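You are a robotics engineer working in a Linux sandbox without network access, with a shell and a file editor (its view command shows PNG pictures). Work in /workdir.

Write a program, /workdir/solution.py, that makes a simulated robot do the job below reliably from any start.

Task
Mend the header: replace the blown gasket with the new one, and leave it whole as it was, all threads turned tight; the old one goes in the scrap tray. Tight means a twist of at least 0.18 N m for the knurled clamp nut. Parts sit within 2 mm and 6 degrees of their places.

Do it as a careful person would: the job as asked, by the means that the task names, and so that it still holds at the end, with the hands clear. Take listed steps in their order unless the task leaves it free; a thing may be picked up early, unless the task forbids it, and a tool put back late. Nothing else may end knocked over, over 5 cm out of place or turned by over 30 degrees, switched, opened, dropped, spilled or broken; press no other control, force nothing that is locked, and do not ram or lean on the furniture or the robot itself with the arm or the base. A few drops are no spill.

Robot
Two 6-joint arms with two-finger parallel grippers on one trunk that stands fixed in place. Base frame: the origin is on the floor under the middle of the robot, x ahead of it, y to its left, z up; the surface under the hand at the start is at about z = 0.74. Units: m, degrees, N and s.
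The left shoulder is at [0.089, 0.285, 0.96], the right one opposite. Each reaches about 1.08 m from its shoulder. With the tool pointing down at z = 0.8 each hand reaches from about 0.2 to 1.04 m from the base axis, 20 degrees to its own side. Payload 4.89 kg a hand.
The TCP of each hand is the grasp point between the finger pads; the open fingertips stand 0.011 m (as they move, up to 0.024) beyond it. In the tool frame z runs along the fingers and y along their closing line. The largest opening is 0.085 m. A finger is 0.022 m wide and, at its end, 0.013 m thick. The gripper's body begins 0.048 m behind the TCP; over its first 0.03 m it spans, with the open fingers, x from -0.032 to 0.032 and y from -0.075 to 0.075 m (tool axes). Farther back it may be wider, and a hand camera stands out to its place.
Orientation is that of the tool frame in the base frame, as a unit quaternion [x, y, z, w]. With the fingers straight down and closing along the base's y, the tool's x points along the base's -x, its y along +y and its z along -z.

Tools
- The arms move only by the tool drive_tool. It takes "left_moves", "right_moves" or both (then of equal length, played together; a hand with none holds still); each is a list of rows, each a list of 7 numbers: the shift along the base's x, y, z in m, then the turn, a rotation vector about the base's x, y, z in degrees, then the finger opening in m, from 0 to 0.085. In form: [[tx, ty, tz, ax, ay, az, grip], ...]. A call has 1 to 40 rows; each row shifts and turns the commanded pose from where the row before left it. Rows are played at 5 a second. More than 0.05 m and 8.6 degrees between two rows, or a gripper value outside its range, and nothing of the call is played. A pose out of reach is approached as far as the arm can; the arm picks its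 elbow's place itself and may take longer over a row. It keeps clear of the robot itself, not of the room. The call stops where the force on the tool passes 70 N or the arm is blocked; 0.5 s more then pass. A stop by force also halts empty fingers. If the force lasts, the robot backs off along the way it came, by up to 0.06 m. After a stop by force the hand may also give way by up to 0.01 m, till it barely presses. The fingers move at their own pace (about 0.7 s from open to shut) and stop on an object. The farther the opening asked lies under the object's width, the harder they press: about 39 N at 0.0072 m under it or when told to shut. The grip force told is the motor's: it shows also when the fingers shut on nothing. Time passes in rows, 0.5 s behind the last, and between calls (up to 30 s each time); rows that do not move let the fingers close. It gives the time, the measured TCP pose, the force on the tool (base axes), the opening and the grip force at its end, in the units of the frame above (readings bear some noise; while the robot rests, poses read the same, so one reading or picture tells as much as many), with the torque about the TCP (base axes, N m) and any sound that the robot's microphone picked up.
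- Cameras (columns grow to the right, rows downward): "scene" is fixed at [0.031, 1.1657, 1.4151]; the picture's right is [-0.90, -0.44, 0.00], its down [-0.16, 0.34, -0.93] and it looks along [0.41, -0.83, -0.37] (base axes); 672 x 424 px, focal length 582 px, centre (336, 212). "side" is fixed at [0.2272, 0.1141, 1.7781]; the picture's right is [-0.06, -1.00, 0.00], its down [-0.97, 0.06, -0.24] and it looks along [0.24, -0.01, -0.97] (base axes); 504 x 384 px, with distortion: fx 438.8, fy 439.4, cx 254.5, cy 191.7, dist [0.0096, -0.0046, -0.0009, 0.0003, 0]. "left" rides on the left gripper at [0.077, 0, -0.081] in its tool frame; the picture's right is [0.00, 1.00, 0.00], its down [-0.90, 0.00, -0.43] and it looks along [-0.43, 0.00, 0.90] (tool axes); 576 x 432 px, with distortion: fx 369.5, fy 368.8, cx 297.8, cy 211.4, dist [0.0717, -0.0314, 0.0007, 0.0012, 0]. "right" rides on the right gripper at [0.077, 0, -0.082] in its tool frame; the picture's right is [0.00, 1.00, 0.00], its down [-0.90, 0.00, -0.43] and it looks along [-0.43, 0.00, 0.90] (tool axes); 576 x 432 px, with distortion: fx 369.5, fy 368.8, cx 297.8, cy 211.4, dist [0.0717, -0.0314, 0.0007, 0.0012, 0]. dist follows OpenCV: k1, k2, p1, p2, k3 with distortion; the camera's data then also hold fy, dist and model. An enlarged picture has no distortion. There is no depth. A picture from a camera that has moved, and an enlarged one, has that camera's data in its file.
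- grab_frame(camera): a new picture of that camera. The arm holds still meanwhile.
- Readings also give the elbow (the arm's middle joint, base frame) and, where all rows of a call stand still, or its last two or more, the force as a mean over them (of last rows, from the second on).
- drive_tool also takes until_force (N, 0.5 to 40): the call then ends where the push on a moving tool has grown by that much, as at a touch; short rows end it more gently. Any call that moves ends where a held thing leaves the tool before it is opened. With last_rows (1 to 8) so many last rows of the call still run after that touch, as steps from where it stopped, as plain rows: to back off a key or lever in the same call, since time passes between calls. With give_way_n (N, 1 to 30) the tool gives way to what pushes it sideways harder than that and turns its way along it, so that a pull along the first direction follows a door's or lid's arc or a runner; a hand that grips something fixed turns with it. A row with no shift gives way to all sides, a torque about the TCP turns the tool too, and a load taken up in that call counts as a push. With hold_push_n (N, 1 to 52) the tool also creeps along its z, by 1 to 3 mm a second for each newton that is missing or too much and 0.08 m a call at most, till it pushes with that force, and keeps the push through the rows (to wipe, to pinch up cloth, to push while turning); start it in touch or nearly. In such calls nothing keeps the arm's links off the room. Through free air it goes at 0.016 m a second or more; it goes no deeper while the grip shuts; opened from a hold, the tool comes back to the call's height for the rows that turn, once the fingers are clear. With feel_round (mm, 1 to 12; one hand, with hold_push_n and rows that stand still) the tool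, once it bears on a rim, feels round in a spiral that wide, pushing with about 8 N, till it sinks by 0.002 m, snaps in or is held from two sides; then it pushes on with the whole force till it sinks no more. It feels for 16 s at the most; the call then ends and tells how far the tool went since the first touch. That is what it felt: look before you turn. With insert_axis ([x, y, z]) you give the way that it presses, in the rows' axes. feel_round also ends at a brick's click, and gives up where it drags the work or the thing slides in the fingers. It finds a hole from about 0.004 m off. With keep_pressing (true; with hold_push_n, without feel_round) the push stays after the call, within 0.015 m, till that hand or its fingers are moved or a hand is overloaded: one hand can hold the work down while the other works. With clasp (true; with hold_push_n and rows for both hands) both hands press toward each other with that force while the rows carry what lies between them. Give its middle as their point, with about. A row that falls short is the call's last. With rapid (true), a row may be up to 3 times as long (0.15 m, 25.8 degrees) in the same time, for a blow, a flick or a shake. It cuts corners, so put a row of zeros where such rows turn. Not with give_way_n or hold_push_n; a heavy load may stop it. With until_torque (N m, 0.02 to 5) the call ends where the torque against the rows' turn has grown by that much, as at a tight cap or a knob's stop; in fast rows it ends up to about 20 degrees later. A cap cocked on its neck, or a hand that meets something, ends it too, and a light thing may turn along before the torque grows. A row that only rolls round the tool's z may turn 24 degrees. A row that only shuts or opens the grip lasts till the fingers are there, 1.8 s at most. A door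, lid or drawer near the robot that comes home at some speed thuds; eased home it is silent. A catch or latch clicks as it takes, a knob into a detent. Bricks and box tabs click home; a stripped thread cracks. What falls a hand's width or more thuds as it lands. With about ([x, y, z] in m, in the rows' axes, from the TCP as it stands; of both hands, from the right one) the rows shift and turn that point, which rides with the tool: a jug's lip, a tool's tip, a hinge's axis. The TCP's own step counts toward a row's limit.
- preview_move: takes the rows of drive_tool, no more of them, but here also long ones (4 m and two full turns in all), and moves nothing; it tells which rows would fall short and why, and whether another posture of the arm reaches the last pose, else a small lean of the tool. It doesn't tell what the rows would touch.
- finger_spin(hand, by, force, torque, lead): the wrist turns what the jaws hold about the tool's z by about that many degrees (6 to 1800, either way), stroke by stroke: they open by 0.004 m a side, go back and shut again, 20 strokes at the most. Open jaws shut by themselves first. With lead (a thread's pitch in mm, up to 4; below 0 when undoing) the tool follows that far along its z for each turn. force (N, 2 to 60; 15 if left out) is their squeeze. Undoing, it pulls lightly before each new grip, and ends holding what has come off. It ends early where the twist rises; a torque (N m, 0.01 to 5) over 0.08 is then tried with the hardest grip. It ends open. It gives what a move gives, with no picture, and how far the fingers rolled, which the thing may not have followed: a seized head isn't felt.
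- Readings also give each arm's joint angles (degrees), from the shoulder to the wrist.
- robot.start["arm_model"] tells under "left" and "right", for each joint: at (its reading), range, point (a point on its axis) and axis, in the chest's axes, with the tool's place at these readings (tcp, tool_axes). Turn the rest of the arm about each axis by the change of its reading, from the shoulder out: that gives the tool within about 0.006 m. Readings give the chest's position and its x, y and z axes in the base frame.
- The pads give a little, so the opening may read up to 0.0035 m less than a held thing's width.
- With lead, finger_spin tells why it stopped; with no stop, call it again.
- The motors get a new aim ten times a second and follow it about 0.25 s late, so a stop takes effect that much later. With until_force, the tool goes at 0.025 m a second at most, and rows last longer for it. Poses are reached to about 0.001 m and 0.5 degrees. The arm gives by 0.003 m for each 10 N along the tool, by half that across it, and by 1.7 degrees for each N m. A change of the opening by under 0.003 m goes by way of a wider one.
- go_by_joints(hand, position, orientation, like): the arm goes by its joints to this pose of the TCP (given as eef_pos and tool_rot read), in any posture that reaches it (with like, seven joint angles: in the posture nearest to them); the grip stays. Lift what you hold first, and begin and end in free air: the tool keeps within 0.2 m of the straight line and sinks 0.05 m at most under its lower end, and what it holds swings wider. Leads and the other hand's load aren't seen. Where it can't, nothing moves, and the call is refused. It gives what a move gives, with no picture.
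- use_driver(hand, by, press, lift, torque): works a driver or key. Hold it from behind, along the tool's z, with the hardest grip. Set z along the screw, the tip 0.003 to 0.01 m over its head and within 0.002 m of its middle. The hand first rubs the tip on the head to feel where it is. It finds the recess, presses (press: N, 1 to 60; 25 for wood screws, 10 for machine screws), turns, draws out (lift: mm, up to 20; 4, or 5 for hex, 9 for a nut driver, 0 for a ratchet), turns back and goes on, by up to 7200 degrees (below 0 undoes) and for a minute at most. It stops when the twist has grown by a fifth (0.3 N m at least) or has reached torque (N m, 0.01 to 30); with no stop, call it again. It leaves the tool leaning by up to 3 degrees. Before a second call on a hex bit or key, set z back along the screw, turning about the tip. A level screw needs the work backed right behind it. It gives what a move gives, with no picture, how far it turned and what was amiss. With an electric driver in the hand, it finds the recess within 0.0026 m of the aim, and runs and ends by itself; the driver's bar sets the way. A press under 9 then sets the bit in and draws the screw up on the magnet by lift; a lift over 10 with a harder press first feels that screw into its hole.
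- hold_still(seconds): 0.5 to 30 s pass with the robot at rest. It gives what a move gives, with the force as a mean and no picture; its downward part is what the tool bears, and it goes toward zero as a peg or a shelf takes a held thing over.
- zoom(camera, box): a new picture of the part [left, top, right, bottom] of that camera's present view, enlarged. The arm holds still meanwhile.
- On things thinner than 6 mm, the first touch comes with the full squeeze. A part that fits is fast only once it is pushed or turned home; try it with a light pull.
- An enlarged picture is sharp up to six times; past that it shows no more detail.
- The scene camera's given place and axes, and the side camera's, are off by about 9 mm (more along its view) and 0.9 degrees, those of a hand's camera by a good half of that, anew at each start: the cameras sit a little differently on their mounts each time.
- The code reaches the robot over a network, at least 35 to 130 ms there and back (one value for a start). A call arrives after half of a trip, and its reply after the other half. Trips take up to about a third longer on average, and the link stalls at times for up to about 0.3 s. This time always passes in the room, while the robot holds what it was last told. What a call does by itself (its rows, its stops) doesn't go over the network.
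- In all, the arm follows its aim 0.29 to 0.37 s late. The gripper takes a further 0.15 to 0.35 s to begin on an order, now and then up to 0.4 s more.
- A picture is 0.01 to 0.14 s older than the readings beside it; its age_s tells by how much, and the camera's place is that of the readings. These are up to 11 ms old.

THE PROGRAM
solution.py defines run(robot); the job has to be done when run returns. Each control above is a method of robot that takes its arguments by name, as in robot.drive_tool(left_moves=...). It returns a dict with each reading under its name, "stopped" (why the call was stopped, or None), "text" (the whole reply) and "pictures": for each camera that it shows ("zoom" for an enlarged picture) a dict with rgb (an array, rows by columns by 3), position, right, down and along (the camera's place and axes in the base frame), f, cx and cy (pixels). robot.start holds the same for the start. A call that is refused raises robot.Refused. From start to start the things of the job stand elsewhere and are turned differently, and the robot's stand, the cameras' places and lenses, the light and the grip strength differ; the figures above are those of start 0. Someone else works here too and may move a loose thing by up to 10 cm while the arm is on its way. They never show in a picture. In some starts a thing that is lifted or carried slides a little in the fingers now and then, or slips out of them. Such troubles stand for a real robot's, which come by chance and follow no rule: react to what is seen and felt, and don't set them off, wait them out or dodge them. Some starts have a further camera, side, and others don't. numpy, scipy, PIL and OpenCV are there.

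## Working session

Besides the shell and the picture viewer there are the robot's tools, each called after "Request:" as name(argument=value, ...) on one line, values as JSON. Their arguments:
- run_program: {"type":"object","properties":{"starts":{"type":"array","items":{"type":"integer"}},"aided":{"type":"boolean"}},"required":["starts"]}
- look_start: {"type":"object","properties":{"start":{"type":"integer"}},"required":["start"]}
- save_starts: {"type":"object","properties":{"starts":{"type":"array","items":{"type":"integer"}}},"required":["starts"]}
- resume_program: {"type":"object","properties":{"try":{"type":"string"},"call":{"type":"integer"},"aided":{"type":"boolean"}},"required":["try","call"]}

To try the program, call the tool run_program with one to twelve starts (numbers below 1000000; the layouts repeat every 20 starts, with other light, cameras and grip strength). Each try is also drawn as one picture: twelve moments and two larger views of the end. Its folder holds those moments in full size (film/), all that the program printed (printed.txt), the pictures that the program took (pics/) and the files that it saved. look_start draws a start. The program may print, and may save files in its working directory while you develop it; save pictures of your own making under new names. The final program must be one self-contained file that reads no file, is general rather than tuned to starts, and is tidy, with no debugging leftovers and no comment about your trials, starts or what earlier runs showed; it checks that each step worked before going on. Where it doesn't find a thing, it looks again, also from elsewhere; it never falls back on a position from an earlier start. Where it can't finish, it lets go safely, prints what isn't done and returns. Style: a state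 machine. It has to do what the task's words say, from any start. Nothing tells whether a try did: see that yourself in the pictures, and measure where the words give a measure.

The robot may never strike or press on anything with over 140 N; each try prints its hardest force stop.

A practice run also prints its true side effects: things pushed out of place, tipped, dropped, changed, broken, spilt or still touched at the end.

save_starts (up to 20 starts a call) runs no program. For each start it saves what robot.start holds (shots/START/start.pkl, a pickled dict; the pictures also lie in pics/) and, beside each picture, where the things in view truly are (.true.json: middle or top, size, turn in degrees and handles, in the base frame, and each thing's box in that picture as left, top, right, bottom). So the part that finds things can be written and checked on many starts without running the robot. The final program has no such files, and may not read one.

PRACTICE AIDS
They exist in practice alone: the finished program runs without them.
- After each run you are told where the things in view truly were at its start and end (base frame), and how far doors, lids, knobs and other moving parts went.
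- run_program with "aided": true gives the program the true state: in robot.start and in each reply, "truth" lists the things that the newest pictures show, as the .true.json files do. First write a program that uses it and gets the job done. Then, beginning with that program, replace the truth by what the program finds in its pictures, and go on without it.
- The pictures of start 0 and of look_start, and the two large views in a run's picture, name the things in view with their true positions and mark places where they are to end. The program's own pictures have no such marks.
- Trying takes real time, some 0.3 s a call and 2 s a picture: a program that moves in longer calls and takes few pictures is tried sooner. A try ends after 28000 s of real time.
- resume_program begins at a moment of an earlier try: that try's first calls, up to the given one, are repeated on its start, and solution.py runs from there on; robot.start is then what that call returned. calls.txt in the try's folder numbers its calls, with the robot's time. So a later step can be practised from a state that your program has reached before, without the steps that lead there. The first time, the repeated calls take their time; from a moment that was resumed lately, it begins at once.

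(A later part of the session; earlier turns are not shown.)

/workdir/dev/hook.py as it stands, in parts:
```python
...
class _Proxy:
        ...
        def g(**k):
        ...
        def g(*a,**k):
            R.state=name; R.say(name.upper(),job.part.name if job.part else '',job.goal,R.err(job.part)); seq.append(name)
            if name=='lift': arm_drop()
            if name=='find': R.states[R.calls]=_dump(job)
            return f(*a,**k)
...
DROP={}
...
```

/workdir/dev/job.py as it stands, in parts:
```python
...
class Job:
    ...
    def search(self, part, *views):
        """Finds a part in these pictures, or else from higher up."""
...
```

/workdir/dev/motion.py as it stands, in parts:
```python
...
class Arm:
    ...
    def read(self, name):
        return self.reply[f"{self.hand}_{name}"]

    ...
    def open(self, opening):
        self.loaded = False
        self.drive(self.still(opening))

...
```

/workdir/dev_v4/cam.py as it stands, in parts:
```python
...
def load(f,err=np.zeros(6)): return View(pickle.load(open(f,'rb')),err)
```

```bash
cd /workdir/dev; python3 - <<'E'
import glob,re,json,numpy as np
for f in sorted(glob.glob('../runs/0*/trace.txt')):
    L=open(f).read().split('\n'); last=-9
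    for i,l in enumerate(L):
        if ' DROP ' in l: last=i
        m=re.search(r'RECOVER ([a-z ]+?) the (\w+)',l)
        if m and i-last>3:
            G=json.load(open(f.replace('trace.txt','log.json'))); n=int(l.split()[1][1:]); k=[j for j,g in enumerate(G) if g['n']<=n][-1]
            a=k
            while a>0 and G[a-1]['gf']>8 and G[a-1]['state'] not in('unscrew',): a-=1
            P=np.array([g['pos'] for g in G[a:k+1]]); s=next((x for x in L[i:] if 'search' in x),'')
            print(f.split('/')[2],m[1],m[2],G[k]['state'],'from start',np.round((P[-1]-P[0])*1e3),'dt %.0f'%(G[k]['t']-G[a]['t']),'z %.0f'%(P[-1][2]*1e3),re.sub(r'\s+',' ',s.split(' at ')[-1])[:46])
E
python3 - <<'E'
import json
L=json.load(open('/workdir/runs/029_start61/log.json')); last=None
for l in L:
    if 390<l['t']<520 and l['state']=='drag':
        t=[x[1] for x in l['truth'] if 'tray' in x[0]][:1],[x[1] for x in l['truth'] if 'yoke' in x[0]]
        if t!=last: print(l['t'],l['pos'],t); last=t
E
```

```text
022_start18 casting header lift from start [ -1.   1. 103.] dt 4 z 889 
022_start32 first nut bench lift from start [0. 0. 0.] dt 0 z 890 [877.1 90. 823.2] yaw -90.0 tilt 0.6 err [0.1 
022_start32 yoke bench lift from start [ 0. -1. 36.] dt 2 z 865 [877. 124.8 781.6] yaw -90.1 tilt 0.6 err [ 1.
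022_start32 casting bench lift from start [ 0. -1. 72.] dt 6 z 890 [876.9 125. 773. ] yaw -90.3 tilt 1.3 err [-0.
023_start18 first nut bench lift from start [0. 0. 0.] dt 0 z 883 [428.5 139.4 824. ] yaw -89.9 tilt 0.2 err [ 1
023_start28 first nut bench lift from start [0. 0. 0.] dt 0 z 890 [527.3 39.8 821.6] yaw -90.0 tilt 0.2 err [ 0.
023_start28 second nut bench lay_down from start [  -2. -102.    0.] dt 3 z 890 [507.8 -35. 755.7] yaw -0.0 tilt 179.7 err [ 0
024_start28 yoke bench lift from start [-0.  0. 28.] dt 2 z 857 [526.7 75. 781.6] yaw -89.7 tilt 1.0 err [-0.6
024_start30 second nut bench lay_down from start [-74. -78.  -0.] dt 6 z 890 [410.3 116.6 755.8] yaw -30.1 tilt 179.8 err [
024_start33 yoke bench lay_down from start [  16. -216.   60.] dt 9 z 889 [486.9 -74.3 749.9] yaw -171.0 tilt 84.5 err [
025_start18 yoke bench lift from start [-1.  1. 60.] dt 3 z 888 [426.7 174.9 783.8] yaw -90.1 tilt 2.1 err [-0
025_start36 first nut bench lift from start [0. 0. 0.] dt 0 z 885 [527.3 -10. 823.6] yaw -90.4 tilt 1.0 err [0.4
028_start28 second nut bench lift from start [0. 0. 0.] dt 0 z 890 [527. 110. 820.7] yaw -89.8 tilt 1.2 err [ 0. 
028_start28 yoke header lift from start [-0.  0. 54.] dt 3 z 884 [527.1 74.9 780.8] yaw -89.9 tilt 1.1 err [-0.
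028_start42 second nut bench lay_down from start [  12. -218.    0.] dt 6 z 889 [499. -20.5 755.3] yaw 119.7 tilt 179.6 err [-
028_start46 first nut header lift from start [-0.  1. 59.] dt 3 z 827 [639.5 55.5 754.7] yaw 150.1 tilt 179.9 err [-
405.0 [0.2776, -0.0241, 0.8902] ([[0.301, -0.022, 0.744]], [[0.276, -0.025, 0.755]])
416.9 [0.2219, -0.0393, 0.7855] ([[0.278, -0.029, 0.744]], [[0.252, -0.032, 0.755]])
501.2 [0.2131, -0.0745, 0.7857] ([[0.259, -0.047, 0.744]], [[0.232, -0.054, 0.755]])
```

```bash
cd /workdir/dev; wc -l geo.py shapes.py see.py motion.py bench.py job.py; cat mks.sh; ls /workdir/runs | tail -8
```

```text
  165 geo.py
  132 shapes.py
  276 see.py
  213 motion.py
   66 bench.py
  798 job.py
 1650 total
#!/bin/sh
# mks.sh [extra files]: builds solution.py
cd /workdir/dev; cat geo.py shapes.py see.py motion.py bench.py job.py "$@" > ../solution.py; python3 -m py_compile ../solution.py && wc -l ../solution.py
031_start53
032_start53
033_start53
034_start52
035_start53
036_start52
037_start52
038_start52
```

```bash
cd /workdir/dev; sed -n 1,430p job.py
```

```text
# ---------------------------------------------------------------- the job

TRAVEL = 0.15
TIGHT = 0.3
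LEANS = (0, 10, -10, 15, -15, 20, -20, 25, -25)
LEAN_RANGE, TIPPING = (-25, 60), 68
CRAMPED = 1000
DRAWN_BACK = Pose([0, 0, -0.04])
FINGER_ROOM = Shape([Prism(rounded_box(11, 34, 2), 0, 20)], [ring(rounded_box(11, 34, 2), 20)])

# A pose of the hand, how dear it is, and its use: to "work" with the part, to "turn" it up, to "shift" it, or only to "look".
Grip = namedtuple("Grip", "cost hand use", defaults=["work"])


def righting_lean(held):
    """The lean of the hand that brings a part held so nearest to upright."""
    return np.clip((lean_for(held.R.apply(UP)) + 90) % 360 - 90, *LEAN_RANGE)


class Part:
    """A loose thing: its place on the header, where it was last seen, and where it is to wait."""

    def __init__(self, name, kind, place=None, pose=None):
        self.name, self.kind, self.shape = name, kind, kind.shape
        self.place, self.pose, self.spot = place, pose, None

    def alike(self, pose):
        """The poses that look the same as this one."""
        return [pose * Pose(R=turn("z", angle)) for angle in range(0, 360, max(30, self.shape.period))]

    def on_studs(self, pose=None):
        if not self.place:
            return False
        off = self.place.inv() * (pose or self.pose)
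        half = self.shape.period / 2
        return (np.hypot(*off.p[:2]) < 0.003 and (half < 1 or abs((off.yaw + half) % (2 * half) - half) < 5)
                and -0.003 < off.p[2] < STUD_TOP - self.kind.seat and off.tilt < 25)

    def as_expected(self, pose):
        return self.on_studs(pose) or self.pose.apart(pose) < 0.006 and abs(self.pose.tilt - pose.tilt) < 10

    def gap(self):
        """How high over its place on the header it is."""
        return self.pose.p[2] - self.place.p[2]


class Job:
    """A state machine: each state is a method that returns the next one."""

    def __init__(self, robot):
        self.robot, self.arm = robot, Arm(robot, "left")
        self.mount = self.arm.pose.inv() * camera_pose(robot.start["pictures"]["left"])
        self.wood, self.header, self.bench = WOOD, None, None
        self.views, self.parts, self.steps, self.bad_grips = [], [], [], []
        self.old = self.tray = self.rest = None
        self.part = self.goal = self.held = self.use = None
        self.tries = self.stops = 0

    def run(self):
        state = self.find_header
        try:
            while state:
                try:
                    state = state()
                except Slipped:
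                    state = self.recover
                except Stopped:
                    self.stops += 1
                    if self.stops > 3 or not self.part:
                        raise
                    state = self.back_off
        except (Trouble, self.robot.Refused) as trouble:
            self.give_up(trouble)

    def count_try(self, failure, limit=24):
        self.tries += 1
        if self.tries > limit:
            raise Trouble(failure)

    @property
    def level(self):
        """The height of the bench."""
        return self.header.p[2]

    def standing(self, without=None):
        """The shapes and poses of what is known to stand on the bench."""
        things = [(BASE, self.header)] + [(REST, self.rest)] * bool(self.rest)
        return things + [(part.shape, self.arm.pose * self.held if self.held and part is self.part else part.pose)
                         for part in self.parts if part is not without and part.pose]

    def fixed(self, without):
        """The same but for the gasket's rest, whose place is only guessed."""
        return [thing for thing in self.standing(without) if thing[0] is not REST]

    # ---- looking

    def look(self):
        picture = self.robot.grab_frame(camera=self.arm.hand)["pictures"][self.arm.hand]
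        return View(picture, self.arm.pose, self.arm.read("opening"), self.mount, self.wood)

    def look_at(self, point, distance, yaw=0, lean=0):
        """A picture with the fingers pointing at a place; leant outward if the arm needs that."""
        axis = unit(np.cross(point - self.arm.chain.point[0], UP))
        for outward in range(0, 50, 5):
            R = Rot.from_rotvec(axis * outward, degrees=True) * hand_rotation(yaw, lean)
            pose = Pose(point - R.apply([0, 0, distance]), R)
            if self.arm.reaches(pose):
                self.arm.move(pose, rest=2)
                break
        return self.look()

    def overviews(self):
        """Pictures from high up of the bench round the header, one after the other."""
        for dx, dy, lean in ((-0.17, -0.02, 20), (-0.17, -0.22, 20), (-0.13, -0.12, 5),
                             (-0.17, 0.15, 20), (-0.02, -0.1, 20), (-0.02, 0.08, 20), (-0.3, -0.1, 20)):
            yield self.look_at(self.header.p + [dx, dy, 0], 0.33, lean=lean)

    def onto_bench(self, view, part, pose):
        """The pose that looks the same from the camera, but has the part touch the bench."""
        sight = pose.apply(part.shape.middle) - view.eye
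        return Pose(pose.p + sight * (self.level - part.shape.bottom(pose)) / sight[2], pose.R)

    def credible(self, view, part, seen):
        """Whether a sighting is clear, has the part's colour, and is of a place where the part can be."""
        core = seen.pose.apply(part.shape.core)
        beyond = core.mean(0) + 0.04 * unit(core.mean(0) - view.eye)
        twins = [(other.shape, other.pose) for other in self.parts if other.kind is part.kind and other is not part]
        taken = clearance(core, self.fixed(part)).min() < -0.003 or hidden(beyond, view.eye, twins)
        astray = self.bench and not self.bench.inland(core).any()
        return (seen.support > 0.45 and view.painted(part.shape, seen.pose) > max(0.25, 1.05 - seen.support)
                and (part.on_studs(seen.pose) or not taken) and not astray)

    def confirm(self, view, part, guess, freedom=(4, 4, 3, 2, 2, 12)):
        """A sighting of the part, if the picture shows it near this pose."""
        view = view.behind(self.fixed(part))
        seen = fit([view], part.shape, guess, freedom)
        if seen.support < 0.3:
            return None
        if part.on_studs(seen.pose):
            centred = Pose([*part.place.p[:2], seen.pose.p[2]], seen.pose.R)
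            seen = fit([view], part.shape, centred, np.minimum(freedom, (0.3, 0.3, 4, 2, 2, 4)))
        elif part.shape.bottom(seen.pose) < self.level + 0.003:
            seen = fit([view], part.shape, self.onto_bench(view, part, seen.pose), (2, 2, 0, 0, 0, 2), FINE)
        return seen if self.credible(view, part, seen) else None

    def guesses(self, view, part):
        """Poses worth trying for a part, the likelier kinds first: where it was, on the studs, lying on the bench."""
        if part.pose:
            yield [part.pose]
        if self.bench and part.place:
            yield [part.place.raised(height) for height in np.arange(0, STUD_TOP - part.kind.seat, 0.006)]
        if part.kind is NUT:
            places = chain(*(self.likely(view, part, lie) for lie in NUT.lies if lie[0] % 180 == 0))
            yield (way for pose in places if view.painted(part.shape, pose) > 0.25 for way in self.all_ways(view, part, pose))
        else:
            yield chain(*(self.likely(view, part, lie) for lie in part.kind.lies))

    def likely(self, view, part, lie):
        """The likeliest poses in the whole picture of the part lying in one way."""
        axis, height = view.axes[:, 2], view.eye[2] - self.level
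        lying = Pose(view.eye - axis * height / axis[2], turn("xy", lie[:2]))
        return sweep(view, part.shape, lying.raised(self.level + lie[2] - part.shape.bottom(lying)), 0.9 * height, 4)

    def all_ways(self, view, part, pose):
        """Each way in which a small round part can lie at this place in the picture."""
        for roll, pitch, _ in part.kind.lies:
            for yaw in range(0, 360, 30 if roll % 180 else 360):
                R = turn("xyz", (roll, pitch, yaw)) * pose.R.inv()
                yield self.onto_bench(view, part, pose.turned(R, pose.apply(part.shape.middle)))

    def askew(self, view, part):
        """Poses that fit the picture's patches of the part's colour, in any orientation and on top of other things too."""
        (colour, paint), = part.shape.paint
        others, found = self.standing(part), []
        pixels = np.linalg.norm(paint - paint.mean(0), axis=1).max() * view.lens[0, 0] / (view.eye[2] - self.level)
        lines = [view.eye + np.outer(self.level + np.arange(0.012, 0.1, 0.02) - view.eye[2], sight / sight[2])
                 for sight in view.patches(colour, pixels)]
        lines = [line[(self.bench.inland(line) > 0) & ~hidden(line, view.eye, others)] for line in lines]
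        for line in islice((line for line in lines if len(line)), 3):
            for point in line[(line[:, 2] < self.level + 0.04) | (clearance(line, others) < 0.025)]:
                found += tumble(view, part.shape, point, 8)
        poses = []
        for _, pose in sorted(found, key=lambda pair: -pair[0])[:24]:
            if pose.tilt > 90 and not part.kind.handles:
                pose = pose.turned(Rot.from_rotvec(pose.R.apply([np.pi, 0, 0])), pose.apply(part.shape.middle))
            pose, support = fit([view], part.shape, pose, (5, 5, 10, 10, 10, 10), (4, 3, 3, 2, 2, 1.3))
            if support > 0.45 and not any(pose.apart(other) < 0.004 and pose.angle(other) < 8 for other in poses):
                poses.append(pose)
        return poses

    def triangulate(self, views, part, poses):
        """The best sighting in two pictures, starting from poses that fit the first one."""
        views, found = [view.behind(self.fixed(part)) for view in views], []
        for pose in poses:
            sight = unit(pose.p - views[0].eye)
            found += [fit(views, part.shape, Pose(pose.p + sight * way, pose.R), (5, 5, 5, 8, 8, 8), (4, 3, 2))
                      for way in (-0.012, 0, 0.012)]
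        found = [fit(views, part.shape, seen.pose, (4, 4, 4, 8, 8, 8)) for seen in sorted(found, key=lambda seen: -seen.support)[:6]]
        return best_of(seen for seen in found if all(self.credible(view, part, seen) for view in views))

    def spot(self, view, part):
        """The best sighting of the part in a picture, if there is one."""
        best = None
        for guesses in self.guesses(view, part):
            seen = best_of(self.confirm(view, part, guess) for guess in guesses)
            if seen and (not best or seen.support > best.support + 0.05):
                best = seen
            if best and best.support > 0.7:
                break
        return best

    def spot_askew(self, view, part):
        """A sighting of a part that lies anyhow, made sure of by a second look from well aside."""
        poses = self.askew(view, part)
        if not poses:
            return None
        middle, choices = poses[0].apply(part.shape.middle), []
        for yaw in range(0, 360, 30):
            hand = self.aloft(Pose(middle, hand_rotation(yaw)))
            alike = unit((hand * self.mount).p - middle) @ unit(view.eye - middle)
            choices.append(Grip(40 * self.unseen(poses[0], hand) + 300 * max(0, alike - 0.87), hand))
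        self.travel(self.best_hand(choices).hand)
        return self.triangulate([view, self.look()], part, poses)

    def search(self, part, *views):
        """Finds a part in these pictures, or else from higher up."""
        for pictures in chain([views], ([view] for view in self.overviews())):
            seen = best_of(self.spot(view, part) for view in pictures)
            if seen and len(pictures) > 1 and part.kind is not TRAY:
                seen = fit(pictures, part.shape, seen.pose, (8, 8, 8, 0.5, 0.5, 4), (6, 5, 4, 3, 2, *FINE))
            if part is self.part and not (seen and (seen.support > 0.65 or part.as_expected(seen.pose))):
                seen = self.spot_askew(pictures[0], part) or seen
            if seen:
                part.pose = min(part.alike(seen.pose), key=(part.pose or self.header).angle)
                if part.kind is NEW_GASKET and abs(part.pose.p[2] - self.level - REST_TOP) < 0.005 and part.pose.tilt < 4:
                    self.rest = Pose([*part.pose.p[:2], self.level], turn("z", part.pose.yaw))
                return
        raise Trouble(f"the {part.name} is nowhere to be seen")

    def see_hold(self):
        """Measures how the part lies in the fingers now; it may have slid, or swung about their closing line."""
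        hand, view, best = self.arm.pose, self.look(), None
        for swing in (0, 20, -20, 40, -40, 60, -60):
            guess = hand * self.held.turned(turn("y", swing), UP * PAD)
            seen = track(view, self.part.shape, guess, (6, 1, 6, 4, 6, 4), hand.R)
            if seen.support > (max(0.6, best.support + 0.05 if best else 0) if swing else 0.5):
                best = seen
            if best and best.support > 0.78:
                break
        if best:
            self.held = hand.inv() * best.pose
        self.part.pose = hand * self.held
        return bool(best)

    # ---- choosing poses

    def aloft(self, hand):
        """This pose of the hand at a height at which it and its load clear what stands on the bench."""
        below = max(0.025, -self.part.shape.bottom(Pose(R=hand.R) * self.held) if self.held else 0)
        top = max(shape.top(pose) for shape, pose in self.standing(self.part if self.held else None))
        return hand.raised(max(self.level + TRAVEL, top + 0.012 + below) - hand.p[2])

    def in_reach(self, hand):
        """Whether the hand can come down to this pose from above."""
        return self.arm.gets_to(self.aloft(hand), hand.p[2])

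    def unseen(self, pose, hand):
        """The share of the part in this pose that other things hide from the camera."""
        return hidden(pose.apply(self.part.shape.points[::5]), (hand * self.mount).p, self.standing(self.part)).mean()

    def best_hand(self, choices, opening=None):
        """Of some poses of the hand: the cheapest that is in reach, has room round it, is upright and needs the least turn."""
        opening = self.part.kind.wide if opening is None else opening
        standing, solid, tips, body = self.standing(self.part), gripper(opening), finger_points(opening), hand_points(opening)
        in_the_way = standing if self.held or not opening else self.standing()
        corners, best = np.vstack([pose.apply(shape.points) for shape, pose in in_the_way]), None
        for cost, hand, use in sorted(choices, key=lambda grip: grip.cost):
            if best and cost >= best.cost:
                break
            q = self.arm.chain.solve(self.aloft(hand))
            if q is None or not self.arm.reaches(hand):
                continue
            cost += 0.2 * (180 - hand.tilt) + 0.01 * abs(q[-1] - self.arm.joints[-1])
            for points, wanted, weight in ((tips, 8, 0.2), (body, 20, 0.07)):
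                cost += weight * max(0, wanted - self.bench.room(hand.apply(points), standing) / MM) ** 2
            cost += CRAMPED * any(min(clearance(at.apply(tips), in_the_way).min(), clearance(corners, [(solid, at)]).min()) < 0
                                  for at in map(hand.raised, (0, 0.015, 0.03)))
            if (not best or cost < best.cost) and self.in_reach(hand):
                best = Grip(cost, hand, use)
        if not best:
            raise Trouble(f"the hand cannot reach where it must for the {self.part.name}")
        return best

    def grip_at(self, point, yaw, lean):
        """The hand's pose that has the ends of its pads at a point, or as near as the bench allows."""
        R = hand_rotation(yaw, lean)
        hand = Pose(point - R.apply([0, 0, PAD]), R)
        return hand.raised(max(0, self.level + 0.0014 - hand.apply(finger_points(self.part.kind.wide))[:, 2].min()))

    def working_grips(self, pose):
        """The grips from above by which a part that is about upright goes onto the header."""
        kind = self.part.kind
        edgewise = not kind.handles and not self.part.on_studs(pose) and abs(pose.R.apply([0, 1, 0])[2]) > 0.14
        for lean in LEANS:
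            for angle in range(0, 360, 30 if kind is NUT else 180):
                point = pose.apply(UP * (kind.hold - PAD)) + UP * 0.008 * abs(np.sin(np.radians(lean)))
                hand = self.grip_at(point, pose.yaw + angle, lean)
                yield Grip(0.3 * (180 - (hand.inv() * pose).tilt) + CRAMPED * edgewise, hand)

    def other_grips(self, pose):
        """The grips by which a fallen part can be turned up, and dearer ones that only serve to shift it."""
        for same, (point, axis), lean in product(self.part.alike(pose), self.part.kind.handles, (-25, -18, -11, 0, 15)):
            x, y, z = same.R.as_matrix()[:, axis]
            for yaw in np.degrees(np.arctan2(x, -y)) + np.array([0, 180]) if abs(z) < 0.45 else ():
                hand = self.grip_at(same.apply(np.multiply(point, MM)), yaw, lean)
                held = hand.inv() * same
                turned = Pose(R=hand_rotation(0, righting_lean(held))) * held
                ends_up = self.threads(held) if self.part.kind is YOKE else turned.tilt < 30
                if ends_up or righting_lean(held) - lean > TIPPING and turned.R.apply([0, 1, 0])[2] > 0.9:
                    yield Grip(30 + 0.4 * turned.tilt, hand, "turn")
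                else:
                    yield Grip(50 + 0.4 * same.tilt, hand, "shift")

    def threads(self, held):
        """Whether a part held so can go straight onto the studs."""
        over = Pose([*self.part.place.p[:2], self.level + STUD_TOP - 0.016], self.part.place.R)
        return held.tilt > 112 and abs(held.R.apply(UP)[1]) < 0.2 and any(self.arm.reaches(same * held.inv()) for same in self.part.alike(over))

    def best_grip(self):
        """The best pose of the hand for gripping the part, or else for looking at it; one that has failed before comes last."""
        part, choices = self.part, []
        if part.pose.tilt < 25 or not part.kind.handles:
            choices += self.working_grips(part.pose)
        if not part.on_studs():
            choices += self.other_grips(part.pose)
            above = part.pose.apply(part.shape.middle) + UP * 0.1
            choices += [Grip(CRAMPED, Pose(above, hand_rotation(yaw)), "look") for yaw in range(0, 360, 60)]
        if part.shape.bottom(part.pose) > self.level + 0.002:
            choices += [Grip(cost + 4, hand.raised(0.004), use) for cost, hand, use in choices]
        return self.best_hand(Grip(cost + 15 * self.unseen(part.pose, hand) + 8 * self.failures(hand), hand, use)
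                              for cost, hand, use in choices)

    def failures(self, hand):
        return sum(bad.apart(hand) < 0.006 and bad.angle(hand) < 20 for bad in self.bad_grips)

    def hand_for(self, pose):
        """The best pose of the hand that puts the held part so; turned end for end only if need be."""
        return self.best_hand(Grip(8 * (i > 0 and self.part.kind is not NUT), same * self.held.inv())
                              for i, same in enumerate(self.part.alike(pose))).hand

    def make_room(self, part, lying, hands, yaws=(0, 45, -45, 90, -90, 135, -135, 180), keep=True):
        """How to shift and turn a part and some poses of the hand, given round the header's foot, to where all have room.

        The spots kept for other parts are left free if that can be done.
        """
        things = self.standing(part if self.held else None) + [(HEADER, self.header)]
        kept = [(shape, other.spot) for other in self.parts if keep and other.spot and other is not part
                for shape in (other.shape, FINGER_ROOM)]
        whole = np.vstack([finger_points(part.kind.wide), hand_points(part.kind.wide)])
        thing, hand = lying.apply(part.shape.points[::2]), np.vstack([hand.apply(whole) for hand in hands])
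        refused = []
        for spot in self.bench.spots(thing - self.header.p, hand - self.header.p, yaws, things + kept):
            shift = spot * Pose(-self.header.p)
            if np.hypot(*spot.p[:2]) < 0.27 or any(spot.apart(other) < 0.035 and spot.angle(other) < 20 for other in refused):
                continue
            if all(self.arm.reaches(shift * hand) and self.in_reach(shift * hand) for hand in hands):
                return shift
            refused.append(spot)
        if kept:
            return self.make_room(part, lying, hands, yaws, False)
        raise Trouble(f"there is no room on the bench for the {part.name}")

    # ---- moving

    def rise(self):
        if self.arm.aim.p[2] < self.aloft(self.arm.aim).p[2] - 0.003:
            self.arm.go(self.aloft(self.arm.aim), 0.02, rest=1)

    def travel(self, hand):
        """Goes, high enough, to straight above a pose of the hand."""
        self.rise()
        self.arm.go(self.aloft(hand), 0.03, rest=2)

    def come_down(self, hand, free):
        """Comes down to a pose from above, feeling its way for the last stretch; true if it got about there."""
        if self.arm.aim.p[2] > hand.p[2] + free:
            self.arm.go(hand.raised(free), 0.02)
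        self.arm.feel(hand.p[2], 6, 0.004)
        return self.arm.pose.p[2] < hand.p[2] + 0.0055

    def set_down(self, hand, floor):
        """Lowers the held part to this pose of the hand and lets go of it; false if something holds it up over the floor."""
        self.arm.go(hand.raised(0.05), 0.02)
        if not self.arm.feel(hand.p[2] + 0.006, 5, 0.004):
            self.arm.feel(hand.p[2] - 0.005, 4, 0.0015)
        if self.arm.pose.p[2] > hand.p[2] + (3 + 0.7 * self.tries) * MM:
            if not self.see_hold() or self.part.shape.bottom(self.part.pose) > floor + 0.003:
                return False
        self.let_go()
        return True

    def slide_to(self, z):
        """Takes the held part straight up or down, easing it where it binds; true if it got there."""
        for _ in range(4):
            if not self.arm.feel(z, 12, 0.005):
                return True
            back = np.sign(self.arm.aim.p[2] - z) * 0.002
            self.arm.drive([[*way, self.arm.grip] for way in ([0, 0, back, 0, 0, 0], [0, 0, 0, 0.7, 0.7, 0],
                                                             [0, 0, 0, -1.4, -1.4, 0], [0, 0, 0, 0.7, 0.7, 0])])
        return False

    def take_hold(self, use="work"):
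        if not self.arm.shut(self.part.kind.tight):
            self.arm.open(self.part.kind.wide)
            return False
        self.arm.loaded, self.use = True, use
        held = self.arm.pose.inv() * self.part.pose
        axis = held.R.apply(UP)
        self.held = held.turned(Rot.align_vectors(axis * [1, 0, 1], axis)[0], UP * PAD)  # the pads set it square
        return True

    def let_go(self):
        """Opens the fingers and takes the hand up; one that leans far is drawn back first."""
        self.part.pose, self.held = self.arm.pose * self.held, None
        self.arm.open(self.part.kind.wide)
        if self.arm.aim.tilt < 145:
            self.arm.move(self.arm.aim * DRAWN_BACK, 0.01)
        self.draw_up()
```

```bash
cd /workdir/dev; sed -n 430,800p job.py
```

```text
        self.draw_up()

    def draw_up(self):
        """Takes the hand up and sets it upright if it leans far."""
        self.rise()
        if self.arm.aim.tilt < 145:
            self.arm.go(upright(self.arm.aim))

    # ---- states: getting to know the bench

    def find_header(self):
        other = Arm(self.robot, "right")
        other.move(Pose([0.45, -0.5, 1.1], other.aim.R))
        self.arm.reply = other.reply
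        for x, y in ((0.45, 0.1), (0.65, 0.1), (0.3, 0.1), (0.5, 0.4), (0.5, -0.15)):
            view = self.look_at(np.array([x, y, BENCH_Z]), 0.41)
            for guess in sweep(view, HEADER, Pose([x + 0.12, y, BENCH_Z]), 0.45, 3):
                pose, support = fit([view], HEADER, guess, (10, 10, 8, 0, 0, 8), (5, 4, 3, 2, 1.5))
                if support > 0.5 and view.painted(HEADER, pose) > 0.5:
                    self.header = Pose([*pose.p[:2], BENCH_Z], pose.R)
                    return self.measure_header
        raise Trouble("the header is nowhere to be seen")

    def measure_header(self):
        """Looks at the header from all round: that tells how the camera sits, and then where the studs are."""
        self.views = list(islice(self.overviews(), 3))
        stands = ((0.17, 0, 0), (0.11, 0, -25), (0.12, 0, 18), (0.11, -60, 0), (0.1, 45, 0), (0.12, 90, -25), (0.1, 90, 0))
        close = [self.look_at(self.header.p + UP * 0.06, *stand) for stand in stands]
        self.views += close
        self.mount, agreeing = calibrate(self.views, self.mount)
        tints = close[0].tint.reshape(-1, 2)
        self.wood = np.median(tints[np.linalg.norm(tints - WOOD, axis=1) < 0.15], axis=0)
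        for view in self.views:
            view.wood = self.wood
        guess = best_of(fit(close, HEADER, pose, (6, 6, 6, 0, 0, 5), (5, 4, 3))
                        for pose in sweep(close[0], HEADER, self.header, 0.04, 1) + [self.header])
        self.header, support = fit(close, HEADER, guess.pose, (5, 5, 5, 0, 0, 5))
        if agreeing > 300 and support > 0.5:
            return self.survey_bench
        self.count_try("the header cannot be measured", 3)
        return self.find_header

    def survey_bench(self):
        """Finds the new gasket and the tray, and keeps room for the parts that come off."""
        def seated(name, kind, x=0):
            place = self.header * Pose([x * MM, 0, kind.seat])
            return Part(name, kind, place, place)

        nuts = [seated(name, NUT, x) for name, x in zip(("first nut", "second nut"), STUDS[::-1])]
        yoke, casting, self.old = seated("yoke", YOKE), seated("casting", CASTING), seated("old gasket", OLD_GASKET)
        new, self.tray = Part("new gasket", NEW_GASKET, self.old.place), Part("scrap tray", TRAY)
        self.parts = [*nuts, yoke, casting, self.old, new, self.tray]
        self.steps = ([(part, "the bench") for part in (*nuts, yoke, casting)] + [(self.old, "the tray")]
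                      + [(part, "the header") for part in (new, casting, yoke, *nuts, nuts[0])])
        for part in (new, self.tray):
            self.search(part, *self.views[:3])
        self.bench = Bench(self.header.p, self.views, self.standing())
        for part in (casting, yoke, *nuts):
            part.spot = self.make_room(part, self.header, [self.header * Pose(UP * part.kind.hold, DOWN)]) * self.header
        return self.begin_step

    # ---- states: taking one part to its goal

    def begin_step(self):
        if not self.steps:
            return self.finish
        (self.part, self.goal), self.tries, self.bad_grips = self.steps[0], 0, []
        return self.find

    def end_step(self):
        self.part.spot = self.part.pose if self.goal == "the bench" else None
        self.steps.pop(0)
        return self.begin_step

    def find(self):
        """Looks at the part from right above it, and decides what it needs."""
        part, expected = self.part, self.part.pose
        self.count_try(f"the {part.name} does not get to {self.goal}")
        self.arm.grip = part.kind.wide
        self.travel(self.best_grip().hand)
        self.search(part, self.look())
        if part.pose.apart(expected) > 0.015 or self.arm.pose.p[2] > self.level + 2 * TRAVEL:
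            return self.find
        if part.kind is NUT and part.on_studs():
            return self.unscrew if self.goal == "the bench" else self.screw_down
        return self.end_step if self.arrived() else self.grasp

    def arrived(self):
        part = self.part
        if self.goal == "the header":
            return part.on_studs() and part.gap() < 0.0035 and part.pose.tilt < 4
        if self.goal == "the tray":
            return (np.abs((self.tray.pose.inv() * part.pose).apply(part.shape.points)) < [0.07, 0.05, 0.022]).all()
        return part.pose.apart(part.spot) < 0.02 and part.pose.p[2] < self.level + 0.003 and part.pose.tilt < 8

    def grasp(self):
        part, (cost, hand, use) = self.part, self.best_grip()
        if not part.on_studs() and (cost >= CRAMPED or len(self.bad_grips) > 3):
            return self.drag
        if np.linalg.norm((hand.p - self.arm.aim.p)[:2]) > 0.01 or hand.angle(self.arm.aim) > 8:
            self.travel(hand)
        self.bad_grips.append(hand)
        if not self.come_down(hand, 0.04):
            return self.find
        self.arm.settle(hand.p, level=True)
        seen = self.confirm(self.look(), part, part.pose, (3, 3, 1, 1, 1, 3))
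        if not seen or seen.pose.apart(part.pose) > 0.005:
            return self.find
        if not part.on_studs():
            self.arm.settle(hand.p + seen.pose.p - part.pose.p, level=True)
        part.pose = seen.pose
        if not self.take_hold(use):
            return self.find
        self.bad_grips.pop()
        return self.lift

    def drag(self):
        """Slides a part that the fingers cannot get round toward the open bench, with their shut tips pressed on it."""
        part, arm = self.part, self.arm
        points, standing, choices = part.pose.apply(part.shape.points), self.standing(part), []
        ways = [turn("z", angle).apply([0.06, 0, 0]) for angle in range(0, 360, 15)]
        lowered = points + UP * (self.level - points[:, 2].min())
        way = min(ways, key=lambda way: sum(self.bench.crowding(lowered + way * share, standing) for share in (0.3, 0.55, 0.8)))
        for place, yaw, lean in product(part.pose.apply([part.shape.middle, *part.shape.core[::3]]), range(0, 360, 45), (0, 15, -15)):
            near, R = points[np.linalg.norm((points - place)[:, :2], axis=1) < 0.024], hand_rotation(yaw, lean)
            hand = Pose([*place[:2], near[:, 2].max()] - R.apply([0, 0, fingertip(0)]), R)
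            choices.append(Grip(400 * np.linalg.norm(place - points.mean(0)) + 8 * self.failures(hand), hand))
        hand = self.best_hand(choices, 0).hand
        self.bad_grips = [hand]
        arm.open(0)
        self.travel(hand)
        self.come_down(hand.raised(-0.02), 0.04)
        if arm.pose.p[2] > hand.p[2] - 0.018:
            arm.wipe(way, 7)
            part.pose = Pose(part.pose.p + (arm.pose.p - hand.p) * [1, 1, 0], part.pose.R)
        self.rise()
        return self.find

    def lift(self):
        part, start = self.part, self.arm.aim
        if part.kind is CASTING and part.on_studs() and self.old.on_studs():
            self.shed_gasket()
        if not self.slide_to(self.aloft(start).p[2]):
            self.arm.feel(start.p[2], 8)
            self.let_go()
            return self.find
        return self.carry

    def carry(self):
        """Looks at how the part is held, and sends it on its way."""
        self.arm.drive(self.arm.still())
        self.see_hold()
        if self.part.kind is YOKE and self.use == "turn" and self.threads(self.held):
            return self.put_on  # held by a leg it would topple on the bench; the studs keep it upright
        if self.use != "work" or self.held.tilt < 148:
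            return self.set_right
        return {"the header": self.put_on, "the bench": self.lay_down, "the tray": self.scrap}[self.goal]

    def shed_gasket(self):
        """The old gasket may cling to the casting; rubbing its holes along the studs strips it off."""
        start, across, grip = self.arm.aim, self.header.R.apply([0, 0.004, 0]), self.arm.grip
        seat = self.header.apply(ring(lozenge(17, 8), 31, 1)[:, :3])
        for rub in ([*across, 0, 0, 0], [*-across, 0, 0, 0], [0, 0, 0, 0, 0, 4], [0, 0, 0, 0, 0, -4]) * 4:
            self.slide_to(start.p[2] + 0.046)
            self.arm.drive(self.arm.still())
            view, casting = self.look(), self.arm.pose * self.held
            bare = seat[view.behind([(BASE, self.header), (CASTING.shape, casting), (OLD_GASKET.shape, casting.raised(-0.003))]).shows(seat)]
            if len(bare) < 3 or view.colour("rust", bare).mean() > view.colour("steel", bare).mean():
                return
            self.slide_to(start.p[2] + 0.008)
            self.arm.drive([[*rub, grip]] + [[0, 0, 0.004, 0, 0, 0, grip]] * 5 + [[*np.negative(rub), grip]])
        raise Trouble("the old gasket does not come off the casting")

    def set_right(self):
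        """Sets a fallen part down in the open: turned toward upright or, if only held to be shifted, where that can follow."""
        part, lean, hand = self.part, lean_of(self.arm.aim), None
        self.count_try(f"the {part.name} cannot be set upright")
        best = lean if self.use == "shift" else righting_lean(self.held)
        for end in [best] + [end for end in (best - 8, best - 16) if end - lean >= TIPPING]:
            trial = Pose(R=hand_rotation(0, end))
            points = np.vstack([(trial * self.held).apply(part.shape.points), trial.apply(finger_points(self.arm.read("opening")))])
            trial.p = self.header.p - [*points[:, :2].mean(0), points[:, 2].min()]
            lying = trial * self.held
            next_grips = sorted(self.other_grips(lying), key=lambda grip: grip.cost) if self.use == "shift" else []
            hands = [trial, trial * DRAWN_BACK] + [grip.hand for grip in next_grips[:1]]
            with suppress(Trouble):
                hand = self.make_room(part, lying, hands, range(0, 360, 15), False) * trial
                break
        if not hand:
            raise Trouble(f"there is no room on the bench to turn the {part.name} up")
        self.travel(upright(hand))
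        self.travel(hand)
        if self.set_down(hand, self.level):
            return self.find
        self.bench.blocked.append((FINGER_ROOM, Pose([*hand.p[:2], self.level], turn("z", upright(hand).yaw))))
        self.draw_up()
        return self.carry

    def lay_down(self):
        part = self.part
        self.count_try(f"the {part.name} cannot be laid down")
        lying = Pose(self.header.p, turn("z", part.pose.yaw))
        part.spot = self.make_room(part, lying, [lying * self.held.inv()]) * lying
        if self.lay_at(part.spot):
            return self.find
        self.bench.blocked.append((FINGER_ROOM, part.spot))
        return self.lay_down

    def scrap(self):
        self.count_try(f"the {self.part.name} does not go into the tray")
        expected = self.tray.pose
        self.travel(self.hand_for(expected))
        self.search(self.tray, self.look())
        floor = Pose([*self.tray.pose.p[:2], self.level + TRAY_FLOOR], turn("z", self.tray.pose.yaw))
        return self.find if self.tray.pose.apart(expected) < 0.015 and self.lay_at(floor) else self.scrap

    def lay_at(self, goal):
        """Lays the held part down and lets go of it; false if something is in the way."""
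        part = self.part
        self.travel(self.hand_for(goal))
        self.see_hold()
        hand = self.hand_for(goal)
        hand = hand.raised(max(0, goal.p[2] - hand.apply(finger_points(self.arm.read("opening")))[:, 2].min()))
        if not self.set_down(hand, goal.p[2]):
            return False
        part.pose = part.pose.raised(goal.p[2] - part.pose.p[2])
        return True

    def put_on(self):
        """Threads the held part over the studs and takes it down to its place; failing that, has it gripped afresh."""
        part, tips = self.part, self.level + STUD_TOP
        for aside in ((0, 0), (0, 0), (1, 0), (-1, 0), (0, 1), (0, -1)):
            over = Pose([*part.place.p[:2] + np.multiply(aside, MM), tips + 0.005], part.place.R)
            if self.thread_on(over):
                break
        else:
            return self.lay_down if self.use == "work" else self.set_right
        seated = self.arm.pose.p[2] - (part.gap() if self.use == "work" else 0.008)
        for force in (4,) if part.kind is NUT else (6, 6, 6):
            self.arm.feel(seated - 0.002, force, 0.003)
            if self.arm.pose.p[2] < seated + 0.002:
                break
        self.let_go()
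        if part.kind is not NUT:
            part.pose = min(part.alike(part.place), key=part.pose.angle)
        return self.find

    def thread_on(self, over):
        """Brings the held part to this pose over the studs and lowers it; true if they have entered its holes."""
        if self.part.pose.apart(over) > 0.02:
            self.travel(self.hand_for(over))
        for _ in range(3):
            before = self.held
            self.see_hold()
            hand = self.hand_for(over)
            if hand.apart(self.arm.pose) < 0.001 and before.apart(self.held) < 0.001:
                break
            self.arm.go(hand, 0.01)
            self.arm.settle(hand.p)
        for force in (6, 6, 8):
            if not self.arm.feel(hand.p[2] - 0.011, force):
                break
        if self.see_hold() and self.part.pose.p[2] < over.p[2] - 0.0085 and self.part.pose.tilt < 8:
            return True
        self.arm.go(hand.raised(0.005), 0.005)
        return False

    def over_nut(self, sense):
        """Brings the open hand round a nut on its stud, the wrist wound back for a stroke in this sense."""
        part = self.part
        hand = upright(Pose([*part.place.p[:2], part.pose.p[2] + NUT.hold + 0.001], self.arm.aim.R))
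        self.travel(hand)
        self.arm.drive(self.arm.roll(-sense * self.arm.wrist_room(-sense)))
        if not self.come_down(Pose(hand.p, self.arm.aim.R), 0.02):
            return False
        self.arm.settle(hand.p)
        return True

    def regrip(self, degrees):
        """Rows that let go of the nut, turn back and grip it again."""
        return self.arm.still(NUT.wide) + self.arm.roll(degrees, grip=NUT.wide) + self.arm.still(NUT.tight)

    def unscrew(self):
        """Turns the nut up its stud stroke by stroke, till a light pull lifts it."""
        part, arm = self.part, self.arm
        if not self.over_nut(1) or not arm.shut(NUT.tight):
            arm.open(NUT.wide)
            return self.find
        stroke, risen = arm.wrist_room(1), part.gap()
        while risen < STUD_TOP - NUT.seat - 0.004:
            arm.drive(arm.roll(stroke, PITCH))
            risen += PITCH * stroke / 360
            z = arm.aim.p[2]
            if risen > 0.006 and arm.holding:
                if not arm.feel(arm.pose.p[2] + 0.004, 5, 0.001):
                    part.pose = part.place.raised(risen + 0.004)
                    return self.lift if self.take_hold() else self.find
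                arm.go(arm.aim.raised(z - arm.aim.p[2]))
            arm.drive(self.regrip(-stroke))
        arm.open(NUT.wide)
        return self.find

    def screw_down(self):
        """Runs the nut down its stud and, once it is seen to sit on the yoke, turns it tight."""
        part, arm = self.part, self.arm
        if not self.over_nut(-1):
            return self.find
        stroke, left = arm.wrist_room(-1), part.gap()
        if left > 0.0008 and arm.shut(NUT.tight):
            arm.go(arm.aim.raised(-0.001))
            while not arm.drive(arm.roll(-stroke, PITCH, pace=23.5 if left > 0.0015 else 14), until_torque=0.15):
                left -= PITCH * stroke / 360
                if left < -0.002:
                    break
                arm.drive(self.regrip(stroke))
            arm.open(NUT.wide)
            arm.drive(arm.roll(max(0, arm.wrist_room(1) - 150)) + arm.still())
        seen = self.confirm(self.look(), part, part.place.raised(max(0, left)), (0.3, 0.3, 4, 0.3, 0.3, 0))
        part.pose = seen.pose if seen else part.pose
        if not seen or part.gap() > 0.0015:
            return self.find
        arm.settle(part.place.p + UP * (NUT.hold + 0.001))
        part.pose = part.place
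        return self.end_step if arm.tighten(TIGHT) else self.find

    def recover(self):
        """The part has left the fingers: it is looked for where it fell, and so is whatever it may have struck."""
        self.let_go()
        self.arm.drive(self.arm.still())
        self.search(self.part, self.look())
        if not self.part.on_studs():
            views = list(islice(self.overviews(), 3))
            for other in self.parts:
                if other is not self.part and not other.on_studs():
                    with suppress(Trouble):
                        self.search(other, *views)
        return self.find

    def back_off(self):
        """A move was stopped: the hand goes up and begins that part's move anew."""
        self.arm.move(self.arm.aim.raised(0.03), 0.01)
        return self.carry if self.held else self.find

    def finish(self):
        """Takes the hand away and checks the whole."""
        self.arm.open(NUT.wide)
        self.rise()
        view = self.look_at(self.header.p + UP * 0.06, 0.17, lean=-15)
        pose, support = fit([view], HEADER, self.header, (2, 2, 2, 0, 0, 2))
        whole = support > 0.5 and pose.apart(self.header) < 0.002 and view.painted(HEADER, pose) > 0.5
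        print("The header is mended." if whole else "All steps are done, but the header does not look as it did.")
        return None

    def give_up(self, trouble):
        """Sets down what the hand holds, takes the hand away and tells what is left."""
        self.arm.loaded = False
        with suppress(Trouble, self.robot.Refused):
            if self.held:
                self.arm.feel(self.level + 0.02, 5, 0.004)
                self.let_go()
            elif self.bench:
                self.arm.open(max(self.arm.grip, NUT.wide))
                self.rise()
        left = ", ".join(f"{part.name} to {goal}" for part, goal in dict.fromkeys(self.steps)) or "the whole job"
        print(f"Stopped: {trouble}. Not done: {left}.")


def run(robot):
    Job(robot).run()
```

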